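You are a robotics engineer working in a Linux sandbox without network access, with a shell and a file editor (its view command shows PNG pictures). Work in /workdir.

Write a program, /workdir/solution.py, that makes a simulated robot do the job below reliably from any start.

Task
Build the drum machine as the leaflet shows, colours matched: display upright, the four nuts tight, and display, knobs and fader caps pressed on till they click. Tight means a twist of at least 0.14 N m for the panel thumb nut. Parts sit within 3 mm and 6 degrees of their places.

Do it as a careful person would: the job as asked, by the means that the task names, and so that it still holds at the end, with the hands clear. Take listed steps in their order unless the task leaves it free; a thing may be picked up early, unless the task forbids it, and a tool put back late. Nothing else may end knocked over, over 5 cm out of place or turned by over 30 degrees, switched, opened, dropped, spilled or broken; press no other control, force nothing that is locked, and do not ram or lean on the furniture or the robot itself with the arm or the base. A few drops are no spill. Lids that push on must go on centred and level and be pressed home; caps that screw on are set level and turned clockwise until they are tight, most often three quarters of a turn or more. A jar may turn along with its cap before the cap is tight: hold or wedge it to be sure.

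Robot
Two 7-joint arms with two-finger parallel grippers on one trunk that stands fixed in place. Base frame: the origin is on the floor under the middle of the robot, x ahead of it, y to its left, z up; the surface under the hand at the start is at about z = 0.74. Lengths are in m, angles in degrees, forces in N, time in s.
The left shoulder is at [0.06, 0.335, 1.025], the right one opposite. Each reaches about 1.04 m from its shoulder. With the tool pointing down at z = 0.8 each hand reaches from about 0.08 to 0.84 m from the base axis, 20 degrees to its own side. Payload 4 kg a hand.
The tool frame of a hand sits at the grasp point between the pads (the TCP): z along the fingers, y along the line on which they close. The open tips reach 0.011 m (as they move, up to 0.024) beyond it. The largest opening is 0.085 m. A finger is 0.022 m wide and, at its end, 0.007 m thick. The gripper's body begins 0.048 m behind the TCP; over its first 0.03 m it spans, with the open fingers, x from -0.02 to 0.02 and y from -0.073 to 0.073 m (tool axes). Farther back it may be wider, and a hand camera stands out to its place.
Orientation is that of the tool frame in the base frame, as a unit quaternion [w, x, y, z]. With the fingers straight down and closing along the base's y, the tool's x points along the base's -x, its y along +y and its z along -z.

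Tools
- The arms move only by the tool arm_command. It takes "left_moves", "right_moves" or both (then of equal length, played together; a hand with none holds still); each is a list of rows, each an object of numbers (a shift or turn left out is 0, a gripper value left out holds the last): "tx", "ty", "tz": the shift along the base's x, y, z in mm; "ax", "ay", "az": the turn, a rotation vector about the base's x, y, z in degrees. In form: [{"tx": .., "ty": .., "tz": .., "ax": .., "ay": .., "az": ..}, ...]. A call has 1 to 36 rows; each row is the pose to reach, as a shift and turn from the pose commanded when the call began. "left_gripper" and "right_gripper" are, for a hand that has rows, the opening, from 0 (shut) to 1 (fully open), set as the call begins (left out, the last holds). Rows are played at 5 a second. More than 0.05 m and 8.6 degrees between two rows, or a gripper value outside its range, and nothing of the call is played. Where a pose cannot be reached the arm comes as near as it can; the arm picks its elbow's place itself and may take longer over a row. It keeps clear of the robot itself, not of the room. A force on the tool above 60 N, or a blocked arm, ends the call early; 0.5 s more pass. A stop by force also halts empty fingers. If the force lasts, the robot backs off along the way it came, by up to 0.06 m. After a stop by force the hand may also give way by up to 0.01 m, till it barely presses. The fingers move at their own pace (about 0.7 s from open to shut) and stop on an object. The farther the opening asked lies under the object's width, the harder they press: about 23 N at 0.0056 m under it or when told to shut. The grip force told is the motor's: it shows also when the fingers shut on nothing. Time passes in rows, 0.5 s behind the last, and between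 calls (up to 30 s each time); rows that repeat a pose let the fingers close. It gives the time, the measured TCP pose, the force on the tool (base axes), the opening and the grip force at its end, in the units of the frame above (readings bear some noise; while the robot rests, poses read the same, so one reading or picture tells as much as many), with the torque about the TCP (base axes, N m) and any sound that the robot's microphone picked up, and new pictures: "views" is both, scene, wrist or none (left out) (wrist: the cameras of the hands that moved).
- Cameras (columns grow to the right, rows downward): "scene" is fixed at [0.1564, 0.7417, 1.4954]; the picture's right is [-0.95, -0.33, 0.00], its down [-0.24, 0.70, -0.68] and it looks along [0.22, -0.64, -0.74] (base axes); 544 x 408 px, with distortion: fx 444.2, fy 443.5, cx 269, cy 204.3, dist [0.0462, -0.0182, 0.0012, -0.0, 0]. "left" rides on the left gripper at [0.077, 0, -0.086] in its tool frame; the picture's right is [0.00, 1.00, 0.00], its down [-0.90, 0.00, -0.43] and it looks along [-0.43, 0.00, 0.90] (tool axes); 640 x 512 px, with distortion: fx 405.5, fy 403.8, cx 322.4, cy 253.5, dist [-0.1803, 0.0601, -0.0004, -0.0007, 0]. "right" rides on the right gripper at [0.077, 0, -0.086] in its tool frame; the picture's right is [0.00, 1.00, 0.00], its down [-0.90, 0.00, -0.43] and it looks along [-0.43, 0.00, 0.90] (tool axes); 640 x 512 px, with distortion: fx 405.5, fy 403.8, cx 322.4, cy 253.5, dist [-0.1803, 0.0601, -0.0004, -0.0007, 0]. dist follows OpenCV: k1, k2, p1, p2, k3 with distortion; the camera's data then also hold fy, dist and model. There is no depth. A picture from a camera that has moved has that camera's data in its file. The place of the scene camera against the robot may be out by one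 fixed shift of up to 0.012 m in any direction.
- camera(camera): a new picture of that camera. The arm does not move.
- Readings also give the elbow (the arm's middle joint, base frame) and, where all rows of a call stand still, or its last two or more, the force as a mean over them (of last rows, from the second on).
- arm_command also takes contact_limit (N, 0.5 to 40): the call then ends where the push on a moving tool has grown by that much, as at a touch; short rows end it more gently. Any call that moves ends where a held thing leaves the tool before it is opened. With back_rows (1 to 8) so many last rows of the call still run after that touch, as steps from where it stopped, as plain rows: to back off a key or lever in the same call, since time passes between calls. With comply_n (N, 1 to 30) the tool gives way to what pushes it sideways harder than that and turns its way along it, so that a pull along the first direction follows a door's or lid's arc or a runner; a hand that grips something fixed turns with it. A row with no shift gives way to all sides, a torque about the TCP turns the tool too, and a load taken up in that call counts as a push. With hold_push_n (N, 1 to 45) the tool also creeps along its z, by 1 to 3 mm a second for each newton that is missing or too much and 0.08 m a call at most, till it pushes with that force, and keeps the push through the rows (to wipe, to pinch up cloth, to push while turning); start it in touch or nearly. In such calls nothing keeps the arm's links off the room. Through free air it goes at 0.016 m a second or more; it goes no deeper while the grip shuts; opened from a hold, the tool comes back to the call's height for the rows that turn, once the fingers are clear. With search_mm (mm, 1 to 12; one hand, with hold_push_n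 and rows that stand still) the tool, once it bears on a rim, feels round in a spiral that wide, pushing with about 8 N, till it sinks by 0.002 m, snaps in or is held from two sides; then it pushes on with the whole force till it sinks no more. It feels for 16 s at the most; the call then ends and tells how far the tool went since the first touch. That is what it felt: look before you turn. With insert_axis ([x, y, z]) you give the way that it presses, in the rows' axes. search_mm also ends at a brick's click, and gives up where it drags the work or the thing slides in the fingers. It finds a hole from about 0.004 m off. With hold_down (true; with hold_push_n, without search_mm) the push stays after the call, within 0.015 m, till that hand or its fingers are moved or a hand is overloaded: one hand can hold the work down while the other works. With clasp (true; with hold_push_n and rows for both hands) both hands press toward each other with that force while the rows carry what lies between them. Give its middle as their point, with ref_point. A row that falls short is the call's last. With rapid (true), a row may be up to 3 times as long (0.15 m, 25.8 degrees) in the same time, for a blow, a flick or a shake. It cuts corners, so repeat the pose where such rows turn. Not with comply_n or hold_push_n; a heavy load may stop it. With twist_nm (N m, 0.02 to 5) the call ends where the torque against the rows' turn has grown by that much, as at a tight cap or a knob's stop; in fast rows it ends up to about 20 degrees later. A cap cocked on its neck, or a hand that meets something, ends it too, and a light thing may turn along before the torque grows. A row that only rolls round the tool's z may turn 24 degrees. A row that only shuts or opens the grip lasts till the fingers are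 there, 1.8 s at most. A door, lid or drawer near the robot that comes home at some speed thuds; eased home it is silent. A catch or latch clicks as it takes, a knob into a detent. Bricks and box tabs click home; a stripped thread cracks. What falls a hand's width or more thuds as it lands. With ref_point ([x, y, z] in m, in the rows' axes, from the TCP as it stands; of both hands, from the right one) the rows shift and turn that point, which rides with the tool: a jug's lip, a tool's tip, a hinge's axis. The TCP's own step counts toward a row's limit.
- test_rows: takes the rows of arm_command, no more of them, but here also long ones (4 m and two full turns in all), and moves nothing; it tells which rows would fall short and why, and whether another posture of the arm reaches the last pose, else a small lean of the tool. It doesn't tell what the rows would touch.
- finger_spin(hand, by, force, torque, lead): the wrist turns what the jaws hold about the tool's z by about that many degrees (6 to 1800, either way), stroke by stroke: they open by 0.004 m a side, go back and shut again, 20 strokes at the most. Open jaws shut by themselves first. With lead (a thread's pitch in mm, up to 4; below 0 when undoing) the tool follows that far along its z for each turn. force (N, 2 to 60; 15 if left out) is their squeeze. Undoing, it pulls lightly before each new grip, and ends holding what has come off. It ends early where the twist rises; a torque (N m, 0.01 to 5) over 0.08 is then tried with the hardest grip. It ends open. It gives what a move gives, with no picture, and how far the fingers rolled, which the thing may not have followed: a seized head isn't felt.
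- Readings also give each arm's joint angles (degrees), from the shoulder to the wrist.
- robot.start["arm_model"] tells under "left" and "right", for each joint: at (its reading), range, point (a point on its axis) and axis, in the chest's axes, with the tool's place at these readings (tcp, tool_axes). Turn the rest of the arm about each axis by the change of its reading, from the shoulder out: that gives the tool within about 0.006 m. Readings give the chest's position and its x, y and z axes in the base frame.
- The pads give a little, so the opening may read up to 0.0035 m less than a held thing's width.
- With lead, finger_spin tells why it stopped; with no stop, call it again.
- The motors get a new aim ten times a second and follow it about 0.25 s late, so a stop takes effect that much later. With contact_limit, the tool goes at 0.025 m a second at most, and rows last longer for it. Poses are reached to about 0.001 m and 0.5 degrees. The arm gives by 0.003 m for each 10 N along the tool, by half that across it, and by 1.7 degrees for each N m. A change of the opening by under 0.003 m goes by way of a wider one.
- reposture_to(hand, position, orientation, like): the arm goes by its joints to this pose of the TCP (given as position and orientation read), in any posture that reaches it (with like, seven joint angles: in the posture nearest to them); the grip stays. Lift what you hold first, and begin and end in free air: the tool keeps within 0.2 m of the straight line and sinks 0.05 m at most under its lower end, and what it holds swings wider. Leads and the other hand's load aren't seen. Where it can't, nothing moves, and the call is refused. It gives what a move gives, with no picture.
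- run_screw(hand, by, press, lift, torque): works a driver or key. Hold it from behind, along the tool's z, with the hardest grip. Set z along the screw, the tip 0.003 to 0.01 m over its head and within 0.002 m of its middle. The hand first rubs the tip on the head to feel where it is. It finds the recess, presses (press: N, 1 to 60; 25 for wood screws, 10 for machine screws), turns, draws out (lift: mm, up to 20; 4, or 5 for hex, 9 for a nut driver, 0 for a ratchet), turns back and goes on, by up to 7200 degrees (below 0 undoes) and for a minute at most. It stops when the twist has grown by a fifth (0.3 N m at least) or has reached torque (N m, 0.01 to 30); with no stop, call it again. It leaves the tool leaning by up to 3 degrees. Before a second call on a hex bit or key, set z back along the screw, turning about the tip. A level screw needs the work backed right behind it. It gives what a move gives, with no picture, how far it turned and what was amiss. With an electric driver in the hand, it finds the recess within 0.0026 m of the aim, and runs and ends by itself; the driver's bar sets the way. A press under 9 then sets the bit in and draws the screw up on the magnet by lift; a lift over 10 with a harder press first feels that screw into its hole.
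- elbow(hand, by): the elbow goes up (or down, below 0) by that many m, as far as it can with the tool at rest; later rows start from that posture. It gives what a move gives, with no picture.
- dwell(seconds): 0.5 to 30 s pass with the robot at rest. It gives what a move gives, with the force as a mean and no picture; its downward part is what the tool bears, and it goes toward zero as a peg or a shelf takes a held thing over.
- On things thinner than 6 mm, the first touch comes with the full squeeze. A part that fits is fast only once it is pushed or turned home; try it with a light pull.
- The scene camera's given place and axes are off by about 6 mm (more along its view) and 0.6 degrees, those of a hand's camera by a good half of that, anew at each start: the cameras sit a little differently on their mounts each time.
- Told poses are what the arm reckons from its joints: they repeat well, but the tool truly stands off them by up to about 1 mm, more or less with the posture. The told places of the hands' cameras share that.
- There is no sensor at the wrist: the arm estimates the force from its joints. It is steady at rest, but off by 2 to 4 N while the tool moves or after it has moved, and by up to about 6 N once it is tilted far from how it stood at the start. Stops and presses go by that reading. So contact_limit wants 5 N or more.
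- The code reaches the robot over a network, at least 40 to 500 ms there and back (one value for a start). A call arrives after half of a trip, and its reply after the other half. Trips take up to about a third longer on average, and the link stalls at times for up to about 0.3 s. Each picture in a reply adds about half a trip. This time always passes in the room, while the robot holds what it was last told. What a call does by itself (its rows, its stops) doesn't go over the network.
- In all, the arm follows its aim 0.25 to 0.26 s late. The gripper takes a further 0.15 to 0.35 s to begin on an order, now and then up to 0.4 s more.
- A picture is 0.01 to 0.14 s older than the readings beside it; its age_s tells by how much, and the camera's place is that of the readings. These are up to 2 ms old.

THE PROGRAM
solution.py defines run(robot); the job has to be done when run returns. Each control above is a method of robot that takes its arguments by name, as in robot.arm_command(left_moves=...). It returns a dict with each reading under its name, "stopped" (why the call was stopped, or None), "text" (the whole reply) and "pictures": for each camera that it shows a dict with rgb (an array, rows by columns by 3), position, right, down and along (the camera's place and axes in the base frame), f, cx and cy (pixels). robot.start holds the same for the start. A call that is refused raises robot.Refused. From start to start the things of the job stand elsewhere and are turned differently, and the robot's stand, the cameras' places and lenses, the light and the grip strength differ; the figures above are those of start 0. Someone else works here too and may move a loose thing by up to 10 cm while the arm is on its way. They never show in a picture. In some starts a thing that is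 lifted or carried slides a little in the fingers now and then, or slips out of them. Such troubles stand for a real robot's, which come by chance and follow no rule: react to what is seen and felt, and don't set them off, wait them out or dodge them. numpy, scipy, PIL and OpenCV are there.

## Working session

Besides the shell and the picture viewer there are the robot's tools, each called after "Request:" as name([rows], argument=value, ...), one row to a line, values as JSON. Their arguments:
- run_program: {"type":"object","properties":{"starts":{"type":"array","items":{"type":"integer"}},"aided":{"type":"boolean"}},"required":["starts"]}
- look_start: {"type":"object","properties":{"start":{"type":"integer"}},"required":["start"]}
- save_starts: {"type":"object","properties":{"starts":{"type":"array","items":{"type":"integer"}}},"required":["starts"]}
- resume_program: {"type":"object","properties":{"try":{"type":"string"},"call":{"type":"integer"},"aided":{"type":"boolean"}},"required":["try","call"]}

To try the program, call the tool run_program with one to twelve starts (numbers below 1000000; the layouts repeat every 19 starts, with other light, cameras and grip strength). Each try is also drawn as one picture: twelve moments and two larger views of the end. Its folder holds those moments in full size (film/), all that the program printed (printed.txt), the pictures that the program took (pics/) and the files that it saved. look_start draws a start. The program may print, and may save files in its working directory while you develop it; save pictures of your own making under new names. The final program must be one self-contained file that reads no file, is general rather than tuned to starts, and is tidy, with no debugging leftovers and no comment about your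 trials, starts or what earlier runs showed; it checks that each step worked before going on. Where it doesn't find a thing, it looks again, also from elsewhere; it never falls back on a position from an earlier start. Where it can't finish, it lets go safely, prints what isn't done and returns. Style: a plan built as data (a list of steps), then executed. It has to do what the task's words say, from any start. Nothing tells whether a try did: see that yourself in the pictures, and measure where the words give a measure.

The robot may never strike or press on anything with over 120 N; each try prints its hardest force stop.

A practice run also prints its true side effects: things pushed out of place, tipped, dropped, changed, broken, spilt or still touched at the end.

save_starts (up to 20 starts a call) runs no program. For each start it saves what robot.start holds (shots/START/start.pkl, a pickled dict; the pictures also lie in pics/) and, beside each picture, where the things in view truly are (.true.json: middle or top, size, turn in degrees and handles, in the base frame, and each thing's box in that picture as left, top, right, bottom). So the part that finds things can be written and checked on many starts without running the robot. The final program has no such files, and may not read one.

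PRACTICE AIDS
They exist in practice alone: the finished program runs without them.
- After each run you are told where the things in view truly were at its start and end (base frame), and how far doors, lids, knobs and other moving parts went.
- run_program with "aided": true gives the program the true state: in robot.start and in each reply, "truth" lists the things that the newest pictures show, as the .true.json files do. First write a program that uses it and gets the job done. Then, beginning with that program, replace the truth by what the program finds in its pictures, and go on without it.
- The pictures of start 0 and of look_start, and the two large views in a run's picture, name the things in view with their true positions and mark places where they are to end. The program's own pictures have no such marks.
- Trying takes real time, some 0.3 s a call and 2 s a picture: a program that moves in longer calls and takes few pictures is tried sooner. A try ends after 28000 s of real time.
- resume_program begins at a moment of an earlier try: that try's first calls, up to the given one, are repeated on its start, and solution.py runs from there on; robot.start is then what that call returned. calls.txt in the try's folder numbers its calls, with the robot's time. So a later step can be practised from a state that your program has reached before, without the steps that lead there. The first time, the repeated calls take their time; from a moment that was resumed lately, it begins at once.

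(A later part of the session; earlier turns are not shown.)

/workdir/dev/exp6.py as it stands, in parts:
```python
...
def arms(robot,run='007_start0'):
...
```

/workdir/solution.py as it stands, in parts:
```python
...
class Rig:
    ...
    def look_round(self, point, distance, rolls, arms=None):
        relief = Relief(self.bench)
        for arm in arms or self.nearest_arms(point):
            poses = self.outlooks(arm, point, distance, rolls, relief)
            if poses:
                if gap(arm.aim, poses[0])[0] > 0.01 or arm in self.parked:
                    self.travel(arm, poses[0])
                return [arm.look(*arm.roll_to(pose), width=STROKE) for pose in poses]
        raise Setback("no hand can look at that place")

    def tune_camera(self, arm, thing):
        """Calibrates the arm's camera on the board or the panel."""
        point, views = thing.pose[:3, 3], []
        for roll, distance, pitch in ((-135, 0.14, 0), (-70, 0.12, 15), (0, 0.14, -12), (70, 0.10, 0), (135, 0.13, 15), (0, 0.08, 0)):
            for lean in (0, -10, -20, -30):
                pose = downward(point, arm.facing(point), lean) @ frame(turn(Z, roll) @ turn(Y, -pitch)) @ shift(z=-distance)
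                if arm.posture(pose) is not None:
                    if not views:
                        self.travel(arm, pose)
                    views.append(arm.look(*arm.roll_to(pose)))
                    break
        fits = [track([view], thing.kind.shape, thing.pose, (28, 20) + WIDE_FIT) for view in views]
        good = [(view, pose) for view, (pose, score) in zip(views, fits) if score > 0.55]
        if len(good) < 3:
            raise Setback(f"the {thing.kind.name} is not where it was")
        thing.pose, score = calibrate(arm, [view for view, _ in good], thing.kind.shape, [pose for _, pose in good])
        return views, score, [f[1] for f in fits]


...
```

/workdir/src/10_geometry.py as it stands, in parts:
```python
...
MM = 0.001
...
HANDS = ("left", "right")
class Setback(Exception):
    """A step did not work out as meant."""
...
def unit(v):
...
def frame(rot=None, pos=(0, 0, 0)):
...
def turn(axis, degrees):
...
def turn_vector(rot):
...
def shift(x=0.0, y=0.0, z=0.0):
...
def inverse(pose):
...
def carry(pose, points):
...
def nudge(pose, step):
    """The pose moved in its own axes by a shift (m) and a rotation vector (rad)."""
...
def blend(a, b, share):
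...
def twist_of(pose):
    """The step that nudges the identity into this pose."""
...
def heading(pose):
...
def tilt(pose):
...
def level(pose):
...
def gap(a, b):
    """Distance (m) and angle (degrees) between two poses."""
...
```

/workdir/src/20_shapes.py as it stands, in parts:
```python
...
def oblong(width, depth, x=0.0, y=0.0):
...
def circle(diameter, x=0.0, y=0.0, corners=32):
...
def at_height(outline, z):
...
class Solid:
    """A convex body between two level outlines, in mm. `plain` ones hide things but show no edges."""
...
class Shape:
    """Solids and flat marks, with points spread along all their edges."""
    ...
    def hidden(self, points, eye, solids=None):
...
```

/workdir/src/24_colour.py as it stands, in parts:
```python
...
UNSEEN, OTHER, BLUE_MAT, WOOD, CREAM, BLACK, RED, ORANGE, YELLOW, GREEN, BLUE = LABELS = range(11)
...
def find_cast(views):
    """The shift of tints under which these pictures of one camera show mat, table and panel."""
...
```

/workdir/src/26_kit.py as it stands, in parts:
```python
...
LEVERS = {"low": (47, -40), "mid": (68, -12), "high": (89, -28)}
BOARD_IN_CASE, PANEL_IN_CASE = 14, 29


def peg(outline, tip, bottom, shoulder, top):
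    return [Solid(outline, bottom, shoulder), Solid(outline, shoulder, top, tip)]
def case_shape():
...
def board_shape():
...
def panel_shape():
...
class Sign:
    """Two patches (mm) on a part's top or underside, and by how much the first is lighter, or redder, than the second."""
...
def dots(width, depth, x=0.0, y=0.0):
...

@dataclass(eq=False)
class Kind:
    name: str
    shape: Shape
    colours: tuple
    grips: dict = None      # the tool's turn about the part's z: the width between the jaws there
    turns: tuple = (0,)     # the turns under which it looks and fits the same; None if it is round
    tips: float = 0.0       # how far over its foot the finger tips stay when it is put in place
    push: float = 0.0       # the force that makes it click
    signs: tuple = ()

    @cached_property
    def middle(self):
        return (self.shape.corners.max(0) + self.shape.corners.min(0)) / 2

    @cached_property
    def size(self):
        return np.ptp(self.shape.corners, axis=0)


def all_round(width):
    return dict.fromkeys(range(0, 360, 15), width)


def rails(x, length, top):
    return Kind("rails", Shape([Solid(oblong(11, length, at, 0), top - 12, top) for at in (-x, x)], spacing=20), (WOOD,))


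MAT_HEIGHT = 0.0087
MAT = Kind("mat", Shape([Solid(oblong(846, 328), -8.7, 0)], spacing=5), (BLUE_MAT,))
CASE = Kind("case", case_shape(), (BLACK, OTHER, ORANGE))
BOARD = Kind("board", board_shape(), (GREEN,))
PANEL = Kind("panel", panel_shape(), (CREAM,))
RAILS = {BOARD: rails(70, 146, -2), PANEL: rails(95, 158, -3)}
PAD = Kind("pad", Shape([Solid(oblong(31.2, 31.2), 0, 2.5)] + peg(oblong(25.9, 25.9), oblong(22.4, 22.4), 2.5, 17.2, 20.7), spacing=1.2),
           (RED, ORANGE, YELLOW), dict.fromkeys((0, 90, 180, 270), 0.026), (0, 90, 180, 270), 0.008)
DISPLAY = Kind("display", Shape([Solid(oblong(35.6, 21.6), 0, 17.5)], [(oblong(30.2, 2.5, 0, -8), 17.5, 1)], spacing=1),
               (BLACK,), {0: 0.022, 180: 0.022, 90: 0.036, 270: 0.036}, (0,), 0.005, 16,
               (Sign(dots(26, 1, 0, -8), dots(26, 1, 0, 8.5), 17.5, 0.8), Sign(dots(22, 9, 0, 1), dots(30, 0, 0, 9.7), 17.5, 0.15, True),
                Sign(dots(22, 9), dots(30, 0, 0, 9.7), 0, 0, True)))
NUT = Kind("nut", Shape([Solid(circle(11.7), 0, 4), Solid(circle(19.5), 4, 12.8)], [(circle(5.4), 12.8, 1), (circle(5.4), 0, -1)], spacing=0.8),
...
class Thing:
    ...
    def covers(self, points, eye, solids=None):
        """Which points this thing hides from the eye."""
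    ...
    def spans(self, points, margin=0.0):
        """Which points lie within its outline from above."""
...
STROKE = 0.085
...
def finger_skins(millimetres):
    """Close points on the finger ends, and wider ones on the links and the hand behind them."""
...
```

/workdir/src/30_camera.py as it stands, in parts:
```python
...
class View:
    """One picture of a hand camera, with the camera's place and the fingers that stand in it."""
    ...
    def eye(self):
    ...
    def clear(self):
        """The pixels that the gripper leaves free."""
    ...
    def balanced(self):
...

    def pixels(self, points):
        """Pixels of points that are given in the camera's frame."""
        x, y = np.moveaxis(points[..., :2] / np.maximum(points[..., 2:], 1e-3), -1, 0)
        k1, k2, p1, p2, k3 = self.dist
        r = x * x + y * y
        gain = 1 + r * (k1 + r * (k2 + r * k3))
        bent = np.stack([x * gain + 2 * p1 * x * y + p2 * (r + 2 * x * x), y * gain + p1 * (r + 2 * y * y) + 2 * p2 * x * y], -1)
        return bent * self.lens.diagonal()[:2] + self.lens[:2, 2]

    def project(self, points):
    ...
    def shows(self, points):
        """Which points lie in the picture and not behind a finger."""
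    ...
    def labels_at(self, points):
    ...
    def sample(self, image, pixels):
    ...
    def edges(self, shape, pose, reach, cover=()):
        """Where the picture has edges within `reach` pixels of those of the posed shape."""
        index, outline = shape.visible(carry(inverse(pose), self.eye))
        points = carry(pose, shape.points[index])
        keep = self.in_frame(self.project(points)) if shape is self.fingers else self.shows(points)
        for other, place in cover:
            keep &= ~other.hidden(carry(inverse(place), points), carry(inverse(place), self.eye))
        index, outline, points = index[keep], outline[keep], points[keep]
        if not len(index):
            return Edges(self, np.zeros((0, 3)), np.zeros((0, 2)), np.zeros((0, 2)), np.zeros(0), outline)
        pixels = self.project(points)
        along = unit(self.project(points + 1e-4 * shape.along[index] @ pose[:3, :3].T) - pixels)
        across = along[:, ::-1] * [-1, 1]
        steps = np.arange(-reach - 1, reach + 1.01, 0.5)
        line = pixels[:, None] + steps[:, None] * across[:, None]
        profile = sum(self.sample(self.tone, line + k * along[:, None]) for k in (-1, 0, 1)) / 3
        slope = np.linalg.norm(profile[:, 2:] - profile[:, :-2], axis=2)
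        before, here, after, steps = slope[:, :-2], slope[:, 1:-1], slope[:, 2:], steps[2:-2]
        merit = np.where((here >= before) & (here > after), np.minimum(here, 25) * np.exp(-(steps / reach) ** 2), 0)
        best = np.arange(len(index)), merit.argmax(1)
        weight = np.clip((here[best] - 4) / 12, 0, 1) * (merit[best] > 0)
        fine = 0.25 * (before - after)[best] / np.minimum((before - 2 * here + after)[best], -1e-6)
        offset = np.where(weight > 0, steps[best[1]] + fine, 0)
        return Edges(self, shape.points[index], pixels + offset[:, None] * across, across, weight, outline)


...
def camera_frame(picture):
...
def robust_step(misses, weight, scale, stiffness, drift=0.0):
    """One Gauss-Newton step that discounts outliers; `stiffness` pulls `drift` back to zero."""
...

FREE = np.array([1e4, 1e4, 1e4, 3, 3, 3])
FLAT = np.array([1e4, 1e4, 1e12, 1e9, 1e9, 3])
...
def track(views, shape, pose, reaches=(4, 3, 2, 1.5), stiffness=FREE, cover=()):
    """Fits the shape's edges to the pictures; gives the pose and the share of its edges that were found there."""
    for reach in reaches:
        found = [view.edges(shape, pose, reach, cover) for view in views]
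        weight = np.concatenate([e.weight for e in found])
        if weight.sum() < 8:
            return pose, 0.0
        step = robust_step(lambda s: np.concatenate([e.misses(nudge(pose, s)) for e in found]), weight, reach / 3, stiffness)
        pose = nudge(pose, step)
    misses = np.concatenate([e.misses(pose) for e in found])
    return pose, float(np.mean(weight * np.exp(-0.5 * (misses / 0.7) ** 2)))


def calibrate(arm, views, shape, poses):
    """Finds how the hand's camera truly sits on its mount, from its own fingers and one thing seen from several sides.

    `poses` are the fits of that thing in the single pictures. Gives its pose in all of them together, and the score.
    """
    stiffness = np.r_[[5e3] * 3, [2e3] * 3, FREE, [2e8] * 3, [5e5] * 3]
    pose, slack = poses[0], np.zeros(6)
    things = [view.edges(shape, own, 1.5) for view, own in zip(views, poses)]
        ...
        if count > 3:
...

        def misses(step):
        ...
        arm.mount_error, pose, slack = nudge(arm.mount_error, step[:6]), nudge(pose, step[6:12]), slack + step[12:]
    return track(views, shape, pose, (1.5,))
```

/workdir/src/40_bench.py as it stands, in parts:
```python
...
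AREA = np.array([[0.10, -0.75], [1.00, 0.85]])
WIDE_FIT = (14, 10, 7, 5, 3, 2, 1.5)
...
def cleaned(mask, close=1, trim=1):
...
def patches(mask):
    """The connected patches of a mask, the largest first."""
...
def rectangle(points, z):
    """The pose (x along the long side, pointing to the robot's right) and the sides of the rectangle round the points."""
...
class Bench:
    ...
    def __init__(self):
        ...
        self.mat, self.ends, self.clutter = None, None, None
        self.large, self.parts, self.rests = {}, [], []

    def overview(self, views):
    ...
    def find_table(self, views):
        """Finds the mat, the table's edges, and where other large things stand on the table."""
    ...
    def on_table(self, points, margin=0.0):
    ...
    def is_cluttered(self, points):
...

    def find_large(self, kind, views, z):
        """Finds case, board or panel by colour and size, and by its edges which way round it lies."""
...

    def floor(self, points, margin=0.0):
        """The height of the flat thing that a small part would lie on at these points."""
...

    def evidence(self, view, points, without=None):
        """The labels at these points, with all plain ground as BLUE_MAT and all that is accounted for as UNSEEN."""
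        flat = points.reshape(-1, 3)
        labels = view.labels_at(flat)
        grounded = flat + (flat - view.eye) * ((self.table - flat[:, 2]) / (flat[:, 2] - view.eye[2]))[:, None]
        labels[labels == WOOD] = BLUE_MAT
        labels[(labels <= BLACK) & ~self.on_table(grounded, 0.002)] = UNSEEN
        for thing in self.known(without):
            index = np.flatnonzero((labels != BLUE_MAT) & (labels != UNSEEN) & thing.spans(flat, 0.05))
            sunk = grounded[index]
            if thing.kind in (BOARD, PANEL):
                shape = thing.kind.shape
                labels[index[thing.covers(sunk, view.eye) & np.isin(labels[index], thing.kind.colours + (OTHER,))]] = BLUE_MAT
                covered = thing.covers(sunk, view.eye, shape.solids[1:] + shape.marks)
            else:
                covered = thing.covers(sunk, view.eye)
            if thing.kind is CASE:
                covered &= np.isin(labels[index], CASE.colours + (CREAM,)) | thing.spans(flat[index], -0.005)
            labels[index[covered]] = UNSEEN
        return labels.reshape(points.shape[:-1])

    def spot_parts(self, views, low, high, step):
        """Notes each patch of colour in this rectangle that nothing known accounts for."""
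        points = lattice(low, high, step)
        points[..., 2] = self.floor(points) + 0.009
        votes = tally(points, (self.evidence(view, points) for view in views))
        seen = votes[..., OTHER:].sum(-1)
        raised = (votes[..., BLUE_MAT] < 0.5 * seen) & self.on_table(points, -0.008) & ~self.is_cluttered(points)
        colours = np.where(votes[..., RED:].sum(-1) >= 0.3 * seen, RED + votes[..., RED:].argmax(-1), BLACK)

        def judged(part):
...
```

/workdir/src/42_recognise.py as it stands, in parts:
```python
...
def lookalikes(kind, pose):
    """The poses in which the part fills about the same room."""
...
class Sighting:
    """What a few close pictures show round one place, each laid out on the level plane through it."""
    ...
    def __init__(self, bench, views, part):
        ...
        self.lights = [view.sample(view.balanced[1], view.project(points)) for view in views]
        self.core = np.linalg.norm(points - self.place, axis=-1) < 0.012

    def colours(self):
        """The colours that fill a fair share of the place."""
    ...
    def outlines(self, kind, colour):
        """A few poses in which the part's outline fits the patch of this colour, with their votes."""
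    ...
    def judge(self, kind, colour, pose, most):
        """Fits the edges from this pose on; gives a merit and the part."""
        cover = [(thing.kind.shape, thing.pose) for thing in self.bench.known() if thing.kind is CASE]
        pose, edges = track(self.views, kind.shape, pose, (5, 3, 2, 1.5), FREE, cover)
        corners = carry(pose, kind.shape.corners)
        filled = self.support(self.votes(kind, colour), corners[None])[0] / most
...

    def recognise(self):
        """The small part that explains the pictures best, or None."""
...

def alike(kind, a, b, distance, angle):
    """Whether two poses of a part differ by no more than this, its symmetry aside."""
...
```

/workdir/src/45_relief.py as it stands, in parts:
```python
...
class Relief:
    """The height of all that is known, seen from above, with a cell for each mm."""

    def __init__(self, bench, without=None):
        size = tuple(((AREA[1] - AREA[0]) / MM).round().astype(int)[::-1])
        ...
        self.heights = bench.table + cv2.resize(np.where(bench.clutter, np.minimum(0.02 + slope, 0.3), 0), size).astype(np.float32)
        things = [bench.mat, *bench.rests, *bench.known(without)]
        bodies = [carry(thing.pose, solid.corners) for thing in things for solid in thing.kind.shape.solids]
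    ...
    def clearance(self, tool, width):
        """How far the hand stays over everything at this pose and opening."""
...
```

```bash
cd /workdir
python3 - <<'E'
p='src/26_kit.py'; s=open(p).read()
old=s[s.index("@dataclass(eq=False)\nclass Kind"):s.index("@dataclass(eq=False)\nclass Thing")]
new='''@dataclass(eq=False)
class Kind:
    name: str
    shape: Shape
    colours: tuple
    grips: dict = None      # the tool's turn about the part's z: the width between the jaws there; the best first
    tips: tuple = None      # where the finger tips hold it when it is put in place, in mm
    turns: tuple = (0,)     # the turns under which it looks and fits the same; None if it is round
    rest: float = 0.0       # how far over its seat the hand brings it without force
    push: float = 0.0       # the force that makes it click
    signs: tuple = ()

    @cached_property
    def middle(self):
        return (self.shape.corners.max(0) + self.shape.corners.min(0)) / 2

    @cached_property
    def size(self):
        return np.ptp(self.shape.corners, axis=0)

    @cached_property
    def core(self):
        """The middle of its largest piece."""
        return max(self.shape.solids, key=lambda solid: np.ptp(solid.corners, axis=0).prod()).centre


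def all_round(width):
    return dict.fromkeys(range(0, 360, 15), width)


def rails(x, length, top):
    return Kind("rails", Shape([Solid(oblong(11, length, at, 0), top - 12, top) for at in (-x, x)], spacing=20), (WOOD,))


MAT_HEIGHT = 0.0087
MAT = Kind("mat", Shape([Solid(oblong(846, 328), -8.7, 0)], spacing=5), (BLUE_MAT,))
CASE = Kind("case", case_shape(), (BLACK, OTHER, ORANGE), grips={0: 0.003, 180: 0.003})
BOARD = Kind("board", board_shape(), (GREEN,), grips={90: 0.057, 270: 0.057}, tips=(-6, -6, 1), rest=-0.0005)
PANEL = Kind("panel", panel_shape(), (CREAM,), grips={90: 0.016, 270: 0.016}, tips=(-6, -6, -4), rest=0.0115)
RAILS = {BOARD: rails(70, 146, -2), PANEL: rails(95, 158, -3)}
PAD = Kind(
    "pad", Shape([Solid(oblong(31.2, 31.2), 0, 2.5)] + peg(oblong(25.9, 25.9), oblong(22.4, 22.4), 2.5, 17.2, 20.7), spacing=1.2),
    (RED, ORANGE, YELLOW), grips=dict.fromkeys((0, 90, 180, 270), 0.026), tips=(0, 0, 8), turns=(0, 90, 180, 270))
DISPLAY = Kind(
    "display", Shape([Solid(oblong(35.5, 21.8), 0, 9), Solid(oblong(35.5, 21.8), 9, 17.2)],
                     [(oblong(30.2, 2.5, 0, -8), 17.2, 1), (oblong(22.6, 7.6), 0, -1)], spacing=1),
    (BLACK,), grips={0: 0.022, 180: 0.022, 90: 0.036, 270: 0.036}, tips=(0, 0, 5), rest=0.0035, push=16,
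    signs=(Sign(dots(26, 1, 0, -8), dots(26, 1, 0, 8.5), 17.2, 0.6), Sign(dots(22, 9, 0, 1), dots(30, 0, 0, 9.7), 17.2, 0.15, True),
           Sign(dots(22, 9), dots(30, 0, 0, 9.7), 0, 0, True)))
NUT = Kind(
    "nut", Shape([Solid(circle(11.7), 0, 4), Solid(circle(19.5), 4, 12.8)], [(circle(5.4), 12.8, 1), (circle(5.4), 0, -1)], spacing=0.8),
    (YELLOW,), grips=all_round(0.019), tips=(0, 0, 3.5), turns=None, rest=0.0015,
    signs=(Sign(circle(2.5), circle(9), 12.8, -0.5), Sign(circle(2.5), circle(8.5), 0, -0.5)))
KNOB = Kind(
    "knob", Shape([Solid(circle(17.5), 0, 16.6), Solid(circle(15.4), 16.6, 18.1)], spacing=0.8),
    (RED, YELLOW, GREEN, BLUE), grips=all_round(0.018), tips=(0, 0, 5), turns=None, rest=0.002, push=13,
    signs=(Sign(circle(3), circle(11), 18.1, 0), Sign(circle(3), circle(12), 0, -0.4)))
CAP = Kind(
    "fader cap", Shape([Solid(oblong(11.6, 19.6), 0, 15)], [(oblong(11, 2), 15, 1)], spacing=0.8),
    (BLACK,), grips={0: 0.020, 180: 0.020, 90: 0.012, 270: 0.012}, tips=(0, 0, 4), turns=(0, 180), rest=0.0015, push=15,
    signs=(Sign(dots(8, 0.6), np.r_[dots(8, 2, 0, -5), dots(8, 2, 0, 5)], 15, 0.5),))
SMALL_KINDS = (PAD, DISPLAY, NUT, KNOB, CAP)


'''
s=s.replace(old,new)
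s=s.replace("BOARD_IN_CASE, PANEL_IN_CASE = 14, 29\n","BOARD_IN_CASE, PANEL_IN_CASE = 14, 29\nNAME_ON_CASE = (-108, -28, -85, 16)     # from x, to x, y and z of the lettering on the front wall\nTHREAD_PITCH = 0.5\n")
open(p,'w').write(s)

p='src/30_camera.py'; s=open(p).read()
old=s[s.index("FREE = np.array"):s.index("def calibrate")]
new='''FREE = np.array([1e4, 1e4, 1e4, 200, 200, 200])
FLAT = np.array([1e4, 1e4, 1e12, 1e10, 1e10, 200])
LEVEL = np.array([1e4, 1e4, 1e4, 1e10, 1e10, 200])
UPRIGHT = np.array([1e12, 1e12, 1e4, 1e10, 1e10, 1e10])


def track(views, shape, pose, reaches=(4, 3, 2, 1.5), stiffness=FREE, cover=(), pivot=None):
    """Fits the shape's edges to the pictures; gives the pose and the share of its edges that were found there.

    The stiffness holds along the axes of `pivot`, or else along the shape's own. `cover` are things that may hide it.
    """
    lever = np.eye(4) if pivot is None else inverse(pose) @ pivot

    def moved(step):
        return nudge(pose @ lever, step) @ inverse(lever)

    for reach in reaches:
        found = [view.edges(shape, pose, reach, cover) for view in views]
        weight = np.concatenate([e.weight for e in found])
        if weight.sum() < 8:
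            return pose, 0.0
        pose = moved(robust_step(lambda step: np.concatenate([e.misses(moved(step)) for e in found]), weight, reach / 3, stiffness))
    misses = np.concatenate([e.misses(pose) for e in found])
    return pose, float(np.mean(weight * np.exp(-0.5 * (misses / 0.7) ** 2)))


'''
s=s.replace(old,new)
s=s.replace('''        for other, place in cover:
            keep &= ~other.hidden(carry(inverse(place), points), carry(inverse(place), self.eye))
''','''        for thing in cover:
            keep &= ~thing.covers(points, self.eye)
''')
s=s.replace('''    def pixels(self, points):''','''    def refresh(self):
        """Drops what was worked out before the camera was calibrated."""
        for name in ("clear", "balanced", "labels"):
            vars(self).pop(name, None)

    def pixels(self, points):''')
open(p,'w').write(s)

p='src/42_recognise.py'; s=open(p).read()
s=s.replace('''        cover = [(thing.kind.shape, thing.pose) for thing in self.bench.known() if thing.kind is CASE]
        pose, edges = track(self.views, kind.shape, pose, (5, 3, 2, 1.5), FREE, cover)
''','''        pose, edges = track(self.views, kind.shape, pose, (5, 3, 2, 1.5), FREE, self.neighbours)
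''')
s=s.replace('''        self.core =''','''        self.neighbours = bench.near(part)
        self.core =''')
old=s[s.index("    def recognise(self):"):s.index("def alike")]
new='''    def verdicts(self):
        guesses = [guess for colour in self.colours() for kind in SMALL_KINDS if colour in kind.colours for guess in self.outlines(kind, colour)]
        most = max((guess[0] for guess in guesses), default=0)
        verdicts, tried = [], []
        for total, kind, colour, guess in sorted(guesses, key=lambda guess: -guess[0]):
            for pose in lookalikes(kind, guess) if total > max(0.8 * most, 60 * len(self.views)) else ():
                if not any(kind is other and alike(kind, pose, earlier, 0.002, 9) for other, earlier in tried):
                    tried.append((kind, pose))
                    verdicts.append(self.judge(kind, colour, pose, most))
        return sorted(verdicts, key=lambda verdict: -verdict[0])

    def recognise(self):
        """The small part that explains the pictures best, or None; and whether that is beyond doubt."""
        verdicts = self.verdicts()
        if not verdicts:
            return None, True
        merit, edges, part = verdicts[0]
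        if merit < 1.1 or edges < 0.24:
            return None, False
        rivals = [other for other, _, rival in verdicts if rival.kind is not part.kind or not alike(part.kind, part.pose, rival.pose, 0.003, 12)]
        part.pose, part.breadth = squared_up(part.kind, part.pose), np.sqrt(part.kind.size[:2].prod())
        return part, edges > 0.35 and merit - max(rivals, default=0) > 0.15


def squared_up(kind, pose):
    """The pose set level if it nearly is; a round part is also turned so that its x is level."""
    if tilt(pose) < 7:
        rot = level(pose)[:3, :3]
    elif kind.turns is None:
        across = unit(np.cross(Z, pose[:3, 2]))
        rot = np.c_[across, np.cross(pose[:3, 2], across), pose[:3, 2]]
    else:
        rot = pose[:3, :3]
    return frame(rot, carry(pose, kind.middle) - rot @ kind.middle)


'''
s=s.replace(old,new); open(p,'w').write(s)

p='src/40_bench.py'; s=open(p).read()
old=s[s.index("    def find_large"):s.index("    def floor(")]
new='''    def find_large(self, kind, views):
        """Finds case, board or panel by colour and size, and by its edges how it lies."""
        points, votes = self.overview(views)
        mask = (votes[..., kind.colours].sum(-1) > 0.4 * votes.sum(-1)) & self.on_table(points, 0.005) & self.mat.spans(points, 0.1)
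        thing = self.large.get(kind)
        if kind is CASE:
            z, yaws, stiffness = self.mat.pose[2, 3], (0,), FLAT
        else:
            z, yaws, stiffness = thing.pose[2, 3] if thing else self.mat.pose[2, 3] + 0.015, (0, 180), FREE
        starts = [thing.pose] if thing else []
        for patch in patches(cleaned(mask, 13 if kind is PANEL else 5, 13))[:3]:
            pose, sides = rectangle(points[patch], z)
            if np.abs(sides - kind.size[:2]).max() < 0.06:
                starts += [pose @ frame(turn(Z, yaw), (x, y, 0)) for x, y, yaw in itertools.product((0, -0.007, 0.007), (0, -0.007, 0.007), yaws)]
        best, score = None, 0.33
        for pose in starts:
            view = max(views, key=lambda view: view.shows(carry(pose, kind.shape.points[::20])).sum())
            if score < 0.6:
                fit = track([view], kind.shape, pose, WIDE_FIT[1:], stiffness, self.fitted_on(kind))
                best, score = fit if fit[1] > score else (best, score)
        if best is None:
            raise Setback(f"the {kind.name} is not in sight")
        if thing is None:
            self.large[kind] = Thing(kind, best)
            self.rests.update({kind: Thing(RAILS[kind], level(best))} if kind in RAILS else {})
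        elif kind is CASE and gap(best, thing.pose)[1] > 90:
            self.relocate(thing, best @ frame(turn(Z, 180)))
        else:
            self.relocate(thing, level(best) if thing.fitted else best)

    def known(self, without=None):
        return [thing for thing in [*self.large.values(), *self.parts] if thing.kind and thing is not without]

    def near(self, part):
        """The known things that may stand before this part in a picture."""
        return [thing for thing in self.known(part) if thing.kind not in RAILS and thing.spans(part.place, 0.04)]

    def fitted_on(self, kind):
        return [part for part in self.parts if part.fitted and kind is not CASE]

    @property
    def assembly(self):
        """The case and what has been fitted to it."""
        return [thing for thing in self.known() if thing.fitted or thing.kind is CASE]

    @property
    def deck(self):
        """The uppermost of case, board and panel in the assembly."""
        return max((thing for thing in self.assembly if thing.kind not in SMALL_KINDS), key=lambda thing: thing.pose[2, 3])

    @property
    def ceiling(self):
        """The height of the tallest thing on the mat."""
        return max([self.table + 0.053] + [carry(thing.pose, thing.kind.shape.corners)[:, 2].max() for thing in self.assembly])

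    def relocate(self, thing, pose):
        """Gives the thing a new pose; what is joined to it goes along."""
        change = pose @ inverse(thing.pose)
        for other in self.assembly if thing in self.assembly else [thing]:
            other.pose = change @ other.pose

'''
s=s.replace(old,new)
s=s.replace("self.large, self.parts, self.rests = {}, [], []","self.large, self.rests, self.parts = {}, {}, []")
old=s[s.index("    def evidence"):s.index("    def spot_parts")]
new='''    def evidence(self, view, points, without=None):
        """The labels at these points, with all plain ground as BLUE_MAT and all that is accounted for as UNSEEN."""
        flat = points.reshape(-1, 3)
        labels = view.labels_at(flat)

        def sunk(points, z):
            return points + (points - view.eye) * ((z - points[:, 2]) / (points[:, 2] - view.eye[2]))[:, None]

        labels[labels == WOOD] = BLUE_MAT
        labels[(labels <= BLACK) & ~self.on_table(sunk(flat, self.table), 0.002)] = UNSEEN
        for thing in self.known(without):
            index = np.flatnonzero((labels != BLUE_MAT) & (labels != UNSEEN) & thing.spans(flat, 0.05))
            here, shape = flat[index], thing.kind.shape
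            ground = sunk(here, self.floor(here) + 0.0003)
            if thing.kind in RAILS:
                plain = np.isin(labels[index], thing.kind.colours + (OTHER,))
                labels[index[plain & thing.covers(sunk(here, self.table), view.eye)]] = BLUE_MAT
                covered = thing.covers(sunk(here, thing.pose[2, 3] - 0.0004), view.eye, shape.solids[1:] + shape.marks)
                covered &= thing.pose[2, 3] > ground[:, 2] - 0.004
                covered |= thing.covers(ground, view.eye, shape.solids[1:])
            else:
                covered = thing.covers(ground, view.eye)
            if thing.kind is CASE:
                covered &= np.isin(labels[index], CASE.colours + (CREAM,)) | thing.spans(here, -0.005)
            labels[index[covered]] = UNSEEN
        return labels.reshape(points.shape[:-1])

'''
s=s.replace(old,new)
s=s.replace("& ~self.is_cluttered(points)\n","& ~self.is_cluttered(points)\n        raised &= self.mat.spans(points, 0.16)\n")
open(p,'w').write(s)

p='src/45_relief.py'; s=open(p).read()
s=s.replace("def __init__(self, bench, without=None):","def __init__(self, bench, without=None, reserved=()):")
s=s.replace("things = [bench.mat, *bench.rests, *bench.known(without)]","things = [bench.mat, *bench.rests.values(), *bench.known(without), *reserved]")
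open(p,'w').write(s)
E
cat > src/50_arm.py <<'E'


# ---------------------------------------------------------------- the arms

DOWN = np.diag([-1.0, 1.0, -1.0])
EASY_POSTURE = np.array([0.0, 30, -15, 90, 0, 60, 0])
FELL_SHORT = "the arm fell short"


def downward(pos, yaw=0.0, pitch=0.0):
    """A tool pose that points down. At yaw 0 the camera is on the robot's side; a pitch lowers it."""
    return frame(turn(Z, yaw) @ turn(Y, -pitch) @ DOWN, pos)


class Arm:
    def __init__(self, robot, name):
        self.robot, self.name = robot, name
        self.side = 1 if name == "left" else -1
        start, model = robot.start, robot.start["arm_model"][name]
        chest = frame(np.array(start["chest axes"]).T, start["chest position"])
        self.zero, self.limits = np.array(model["at"]), np.array(model["range"])
        self.pivots, self.axes = carry(chest, model["point"]), unit(model["axis"]) @ chest[:3, :3].T
        self.home = chest @ frame(Rotation.from_matrix(np.array(model["tool_axes"]).T).as_matrix(), model["tcp"])
        self.shoulder, self.length = self.pivots[1], np.linalg.norm(self.home[:3, 3] - self.pivots[5])
        self.solved, self.snaps = {}, 0
        self.read(start)
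        self.aim, self.steady = self.pose, 3
        self.mount = inverse(self.pose) @ camera_frame(start["pictures"][name])
        self.mount_error, self.cast = np.eye(4), np.zeros(2)

    def read(self, reply):
        w, x, y, z = reply[f"{self.name}_orientation"]
        self.pose = frame(Rotation.from_quat([x, y, z, w]).as_matrix(), reply[f"{self.name}_position"])
        self.joints = np.array(reply[f"{self.name}_joint angles"])
        self.force = np.array(reply[f"{self.name}_contact_force"])
        self.width = reply[f"{self.name}_grip_width"]
        self.snaps += any(line.startswith("heard") and ("snap" in line or "click" in line) for line in reply["text"].splitlines())
        self.reply = reply

    def call(self, control, **arguments):
        try:
            self.read(getattr(self.robot, control)(**arguments))
        except self.robot.Refused as refusal:
            raise Setback(f"{control} was refused: {refusal}") from None

    def chain(self, joints):
        """The tool's pose, and each joint's pivot and axis, at these joint angles."""
        total, pivots, axes = np.eye(4), [], []
        for pivot, axis, angle in zip(self.pivots, self.axes, np.radians(joints - self.zero)):
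            pivots.append(carry(total, pivot))
            axes.append(total[:3, :3] @ axis)
            rot = cv2.Rodrigues(axis * angle)[0]
            total = total @ frame(rot, pivot - rot @ pivot)
        return total @ self.home, np.array(pivots), np.array(axes)

    def wrist(self, pose):
        return pose[:3, 3] - pose[:3, 2] * self.length

    def stretch(self, pose):
        return np.linalg.norm(self.wrist(pose) - self.shoulder)

    def reaches(self, pose):
        """Whether the wrist is neither too far from the shoulder, nor too near to it or to the trunk."""
        x, y, _ = self.wrist(pose)
        return 0.262 < self.stretch(pose) < 0.722 and (x > 0.16 or y * self.side > 0.5)

    def facing(self, point):
        """The yaw that puts the camera on the far side of this point, with the wrist in the middle of its range."""
        return np.degrees(np.arctan2(point[1] - self.shoulder[1], point[0] - self.shoulder[0])) + 180

    def at_ease(self, pose):
        """The pose shifted, on its level, away from the ends of the arm's reach."""
        way = self.wrist(pose) - self.shoulder
        radius, most = np.linalg.norm(way[:2]), np.sqrt(max(0.12, 0.70 ** 2 - way[2] ** 2))
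        return shift(*way[:2] * (np.clip(radius, 0.29, most) / radius - 1)) @ pose

    def solve(self, tip, axis):
        """Joint angles with the elbow up that put the TCP and the tool's z there, and the pose that they give."""
        joints = EASY_POSTURE.copy()
        for count in range(60):
            tool, pivots, axes = self.chain(joints)
            error = np.r_[tip - tool[:3, 3], 0.3 * np.cross(tool[:3, 2], axis)]
            if np.linalg.norm(error) < 3e-4 and count > 8:
                return joints, tool
            swing = axes - np.outer(axes @ tool[:3, 2], tool[:3, 2])
            slopes = np.c_[np.cross(axes, tool[:3, 3] - pivots), 0.3 * swing][:6].T
            solver = slopes.T @ np.linalg.inv(slopes @ slopes.T + 1e-5 * np.eye(6))
            wish = np.radians(EASY_POSTURE - joints)[:6] * [0, 0, 0.5, 0, 0.05, 0] * (count < 12)
            step = solver @ (error - slopes @ wish) + wish
            joints[:6] += np.degrees(step / max(1, np.abs(step).max() / 0.35))
        return None

    def posture(self, pose):
        """Joint angles that reach the pose well within the limits, or None."""
        if not self.reaches(pose):
            return None
        key = tuple((pose[:3, 2:] * [100, 250]).round().ravel())
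        if key not in self.solved:
            self.solved[key] = self.solve(pose[:3, 3], pose[:3, 2])
        if self.solved[key] is None:
            return None
        joints, tool = self.solved[key]
        joints = np.r_[joints[:6], self.side * heading(inverse(tool) @ pose)]
        margins = np.array([4, 4, 4, 4, 4, 4, 14])
        return joints if ((joints > self.limits[:, 0] + margins) & (joints < self.limits[:, 1] - margins)).all() else None

    @staticmethod
    def is_plain(joints):
        """Whether the elbow is up and the wrist well bent, so that straight moves go smoothly."""
        return joints[1] < 85 and abs(joints[2]) < 100 and abs(joints[4]) < 70 and joints[5] > 12

    def vantage(self, point, distance, yaw, pitch=0.0):
        """The tool pose from which the point shows in the upper, free part of the picture."""
        pose = downward((0, 0, 0), yaw, pitch)
        return shift(*(point - carry(pose @ self.mount, unit([0, -0.2, 1]) * distance))) @ pose

    def swing_to(self, pose, joints):
        """Goes to the pose by the joints, in the posture nearest to these."""
        x, y, z, w = Rotation.from_matrix(pose[:3, :3]).as_quat()
        self.call("reposture_to", hand=self.name, position=pose[:3, 3].tolist(), orientation=[w, x, y, z], like=joints.tolist())
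        self.aim, self.steady = self.pose, 1

    def route(self, start, end, joints):
        """Poses between these two that turn the way round for which the wrist has room; `joints` is the last posture."""
        roll = self.side * (joints[6] - self.joints[6])
        unrolled = end @ frame(turn(Z, -roll))

        def between(share):
            return blend(start, unrolled, share) @ frame(turn(Z, roll * share))

        count = int(max(gap(start, end)[0] / 0.045, 20 * gap(start, between(0.05))[1] / 8)) + 1
        return [between(k / count) for k in range(count + 1)]

    def path(self, poses, stride):
        path, last = [], self.aim
        for pose in poses:
            distance, angle = gap(last, pose)
            only_roll = distance < 5e-4 and last[:3, 2] @ pose[:3, 2] > 1 - 1e-7
            count = int(max(1, np.ceil(distance / stride), np.ceil(angle / (22 if only_roll else 8.4))))
            path += [blend(last, pose, (k + 1) / count) for k in range(count)]
            last = pose
        return path

    def rows(self, path):
        rows, last = [], np.zeros(3)
        for pose in path:
            spin = turn_vector(pose[:3, :3] @ self.aim[:3, :3].T)
            last = min(spin, spin - 360 * unit(spin), key=lambda option: np.linalg.norm(option - last))
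            rows.append(dict(zip(("tx", "ty", "tz", "ax", "ay", "az"), np.r_[(pose[:3, 3] - self.aim[:3, 3]) / MM, last].tolist())))
        return rows

    def go(self, *poses, width=None, stride=0.048, look=False, **options):
        """Moves through the poses; gives the reason for a stop, or None."""
        path, stop = self.path(poses or [self.aim], stride), None
        while path and not stop:
            part, path = path[:36], path[36:]
            order = {f"{self.name}_moves": self.rows(part)}
            if width is not None:
                order[f"{self.name}_gripper"] = float(np.clip(width / STROKE, 0, 1))
            if look and not path:
                order["views"] = "wrist"
            self.call("arm_command", **order, **options)
            stop = self.follow(part[-1], "hold_push_n" in options)
        return stop

    def follow(self, wanted, pressing):
        """Keeps track of the commanded pose, round which the readings scatter; gives the reason for a stop, or None."""
        distance, angle = gap(wanted, self.pose)
        stop = self.reply["stopped"] or (FELL_SHORT if not pressing and (distance > 0.009 or angle > 4) else None)
        if stop or pressing:
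            self.aim, self.steady = self.pose, 0
        elif np.linalg.norm(self.force) > 7:
            self.aim = wanted
        else:
            self.steady = 1 if distance > 0.002 or angle > 1 else min(self.steady + 1, 6)
            self.aim = nudge(wanted, twist_of(inverse(wanted) @ self.pose) / self.steady)
        return stop

    def move(self, *poses, **options):
        """Moves through free air."""
        stop = self.go(*poses, **options)
        if stop:
            raise Setback(stop)

    def view(self):
        return View(self.reply["pictures"][self.name], self)

    def look(self, pose, **options):
        """Moves to the pose, comes to rest and takes a picture."""
        self.move(pose, pose, pose, look=True, **options)
        return self.view()

    def spin(self, by, force, torque):
        """Screws on what lies between the jaws; tells whether the twist rose to the torque."""
        self.call("finger_spin", hand=self.name, by=by, force=force, torque=torque, lead=THREAD_PITCH)
        self.aim, self.steady = self.pose, 0
        return "twist" in (self.reply["stopped"] or "")
E
cat > src/60_rig.py <<'E'


# ---------------------------------------------------------------- getting about, and looking

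class Rig:
    """Both arms at the bench. One works at a time; the other waits at its side."""

    def __init__(self, robot):
        self.bench = Bench()
        self.arms = [Arm(robot, name) for name in HANDS]
        self.parked, self.decoys, self.overview = set(), [], []

    def raised(self, pose, extra=0.0):
        """The pose raised till the hand and what it holds clear everything on the mat."""
        lowest = min(carry(pose, points)[:, 2].min() for points in finger_skins(20))
        return shift(z=max(0.0, self.bench.ceiling + 0.02 + extra - lowest)) @ pose

    def overhead(self, arm, pose, extra=0.0):
        """The pose raised, and drawn back from the leaflet and from the ends of the arm's reach."""
        pose = self.raised(pose, extra)
        if self.bench.mat and pose[2, 3] < self.bench.table + 0.28:
            farthest = max(pose[0, 3], arm.wrist(pose)[0] - 0.05)
            pose = shift(x=min(0.0, self.bench.mat.pose[0, 3] + 0.10 - farthest)) @ pose
        return arm.at_ease(pose)

    def travel(self, arm, pose, **options):
        """Takes the hand up, over everything, and straight down to the pose."""
        joints = arm.posture(pose)
        if joints is None:
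            raise Setback("the place is out of reach")
        ending = [self.raised(pose)] * 2 + [blend(self.raised(pose), pose, 0.6)] + [pose] * 3
        if arm.is_plain(arm.joints) and arm.is_plain(joints):
            way = arm.route(self.overhead(arm, arm.aim), self.overhead(arm, pose), joints)
            stop = arm.go(self.raised(arm.aim), *(self.overhead(arm, step) for step in way), *ending, **options)
            if stop is None:
                return
            if stop != FELL_SHORT:
                raise Setback(stop)
        stop = arm.go(self.raised(arm.aim), self.overhead(arm, arm.aim, 0.06))
        if stop not in (None, FELL_SHORT):
            raise Setback(stop)
        arm.swing_to(self.overhead(arm, pose, 0.06), joints)
        arm.move(*ending, **options)

    def park(self, arm):
        if arm not in self.parked:
            self.travel(arm, downward((0.30, 0.58 * arm.side, self.bench.table + 0.29), 180 + 45 * arm.side))
            self.parked.add(arm)

    def look_from(self, arm, pose, width=None):
        """Takes this hand to the pose, with the other out of the way, and gives its picture."""
        for other in self.arms:
            if other is not arm:
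                self.park(other)
        self.parked.discard(arm)
        self.travel(arm, pose, width=width, look=True)
        return arm.view()

    def arms_for(self, *points):
        """The arms, the best one for working at these points first."""
        def strain(arm):
            stretches = np.array([arm.stretch(downward(point + Z * 0.03)) for point in points])
            return 100 * np.maximum(np.abs(stretches - 0.485) - 0.215, 0).sum() + 0.5 * (arm in self.parked) + stretches.mean()
        return sorted(self.arms, key=strain)

    def outlooks(self, point, distance, rolls, arms):
        """An arm, and poses of it that differ by a roll of the wrist and show the point from as many sides."""
        relief = Relief(self.bench)
        for lean, arm, extra in itertools.product((0, -10, 10, -20, 20, -30, 30, -40), arms, (0, 0.02, 0.04, 0.07)):
            middle = downward(point, arm.facing(point), lean) @ shift(z=-distance - extra)
            sense = 1 if arm.side * arm.joints[6] * rolls[0] > 0 else -1
            poses = [middle @ frame(turn(Z, sense * roll)) for roll in rolls]
            if all(arm.posture(pose) is not None and relief.clearance(pose, STROKE) > 0.012 for pose in poses):
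                return arm, poses
        raise Setback("no hand can look at that place")

    def look_round(self, point, distance, rolls, arms):
        """Pictures of the point from several sides, each taken when it is asked for."""
        arm, poses = self.outlooks(point, distance, rolls, arms)
        yield self.look_from(arm, poses[0], STROKE)
        for pose in poses[1:]:
            yield arm.look(pose)

    def survey(self, offset=(0.0, 0.0)):
        """Takes pictures of the whole working area from high up, and finds the large things in them."""
        self.overview = []
        for arm in sorted(self.arms, key=lambda arm: arm in self.parked):
            views = []
            for x, y in ((0.66, 0.14), (0.36, 0.14), (0.36, 0.43), (0.66, 0.43)):
                point = np.array([x + offset[0], arm.side * y + offset[1], self.bench.table])
                views.append(self.look_from(arm, arm.at_ease(arm.vantage(point, 0.43, 180, 0 if x < 0.5 else -20)), STROKE))
            arm.cast = find_cast(views)
            self.overview += views
        self.bench.find_table(self.overview)
        for kind in (BOARD, PANEL, CASE):
            thing = self.bench.large.get(kind)
            if thing not in self.bench.assembly or thing is self.bench.deck:
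                self.bench.find_large(kind, self.overview)

    def take_stock(self):
        """Notes where small parts lie in the pictures of the last survey."""
        for view in self.overview:
            view.refresh()
        self.bench.find_table(self.overview)
        self.bench.find_large(self.bench.deck.kind, self.overview)
        self.bench.spot_parts(self.overview, *AREA, 0.002)

    def tune_camera(self, hand):
        """Calibrates that hand's camera on the board or the panel, whichever lies nearer."""
        arm = self.arms[HANDS.index(hand)]
        thing = min((self.bench.large[kind] for kind in RAILS), key=lambda thing: np.linalg.norm(thing.place - arm.shoulder))
        point, views = thing.pose[:3, 3], []
        for roll, distance, pitch in ((-135, 0.14, 0), (-70, 0.12, 15), (0, 0.09, -12), (70, 0.10, 0), (135, 0.13, 15)):
            poses = [downward(point, arm.facing(point), lean) @ frame(turn(Z, roll) @ turn(Y, -pitch)) @ shift(z=-distance)
                     for lean in (0, -10, -20, -30)]
            views += [self.look_from(arm, pose, STROKE) for pose in [pose for pose in poses if arm.posture(pose) is not None][:1]]
        fits = [track([view], thing.kind.shape, thing.pose, (28, 20) + WIDE_FIT) for view in views]
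        good = [(view, pose) for view, (pose, score) in zip(views, fits) if score > 0.45]
        if len(good) < 3 or max(gap(pose, good[0][1])[0] for _, pose in good) > 0.02:
            self.survey()
            raise Setback(f"the {thing.kind.name} is not where it was")
        thing.pose = calibrate(arm, [view for view, _ in good], thing.kind.shape, [pose for _, pose in good])
        self.bench.rests[thing.kind].pose = level(thing.pose)

    def measure(self, thing, arms):
        """Looks at a large thing from opposite sides, to learn just where it is now."""
        for again in (False, True):
            views = list(self.look_round(thing.pose[:3, 3], 0.13, (-90, 0, 90), arms))
            flat = thing in self.bench.assembly
            cover = self.bench.fitted_on(thing.kind) + [other for other in self.bench.large.values() if other.pose[2, 3] > thing.pose[2, 3]]
            pose, score = track(views, thing.kind.shape, thing.pose, WIDE_FIT, LEVEL if flat else FREE, cover)
            if score > 0.38:
                return self.bench.relocate(thing, pose)
            if not again:
                self.survey()
        raise Setback(f"the {thing.kind.name} cannot be made out")

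    def search_near(self, point):
        """Looks for small parts round a place where one was moved or dropped."""
        views = list(self.look_round(np.r_[point[:2], self.bench.table], 0.24, (-90, 0, 90), self.arms_for(point)))
        self.bench.spot_parts(views, point[:2] - 0.17, point[:2] + 0.17, 0.0015)

    def study(self, patch, arms):
        """Looks closely at a patch of colour. Gives the part that lies there, which is then known, or None."""
        views, place = [], patch.place
        self.decoys.append(place)
        for view in self.look_round(place, 0.055, (-60, 60, 150), arms):
            views.append(view)
            if len(views) > 1:
                part, sure = Sighting(self.bench, views, patch).recognise()
                if sure:
                    break
        self.bench.parts.remove(patch)
        if part:
            self.decoys.pop()
            self.bench.parts = [other for other in self.bench.parts if other.fitted or np.linalg.norm(other.place - part.place) > 0.01]
            self.bench.parts.append(part)
        self.bench.spot_parts(views, place[:2] - 0.06, place[:2] + 0.06, 0.0012)
        if part is None and sure:
            self.decoys.pop()
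            self.search_near(place)
            self.decoys.append(place)
        return part

    def candidates(self, kind, colour, goal, leeway):
        """The loose parts and patches that may be such a part, the likeliest and nearest first."""
        def unlikeness(part):
            if part.kind:
                return -1 if part.kind is kind and part.colour == colour else np.inf
            if any(np.linalg.norm(part.place - decoy) < 0.006 for decoy in self.decoys):
                return np.inf
            return 3 * abs(np.log(part.breadth / np.sqrt(kind.size[:2].prod()))) + 2 * (part.colour != colour)

        parts = [part for part in self.bench.parts if not part.fitted and unlikeness(part) < leeway]
        return sorted(parts, key=lambda part: unlikeness(part) + np.linalg.norm(part.place - goal))

    def find(self, kind, colour, goal):
        """A loose part of this kind and colour, looked at closely. Looks again, and from elsewhere, till there is one."""
        for leeway, offset in ((1.3, None), (3.0, None), (3.0, (0.0, 0.0)), (6.0, (0.03, -0.06))):
            if offset:
                self.survey(offset)
                self.take_stock()
                self.decoys.clear()
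            for _ in range(10):
                parts = self.candidates(kind, colour, goal, leeway)
                if not parts:
                    break
                if parts[0].kind:
                    return parts[0]
                self.study(parts[0], self.arms_for(parts[0].place, goal))
        raise Setback(f"no {kind.name} of that colour is in sight")

    def lettering(self, case):
        """Whether the wall that is the front one in this pose of the case bears the name."""
        first, last, y, z = NAME_ON_CASE
        wall = carry(case, at_height(np.c_[np.arange(first, last, 0.5), np.full(2 * (last - first), y)], z))
        before = wall.mean(0) - 0.05 * case[:3, 1]
        for view in self.look_round(before, 0.075, (-130, -40, 40, 130), self.arms_for(before)):
            if unit(view.eye - wall.mean(0)) @ -case[:3, 1] > 0.3 and view.shows(wall).mean() > 0.7:
                light = view.sample(view.balanced[1], view.project(wall[view.shows(wall)])[None])[0]
                return np.median(np.ptp(np.lib.stride_tricks.sliding_window_view(light, 14), axis=1)) > 0.22
        raise Setback("the wall of the case cannot be seen")
E
python3 - <<'E'
p='/workdir/src/30_camera.py'; s=open(p).read()
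s=s.replace("    return track(views, shape, pose, (1.5,))","    return pose").replace("Gives its pose in all of them together, and the score.","Gives its pose in all of them together.")
open(p,'w').write(s)
E
```

```text
(no output)
```

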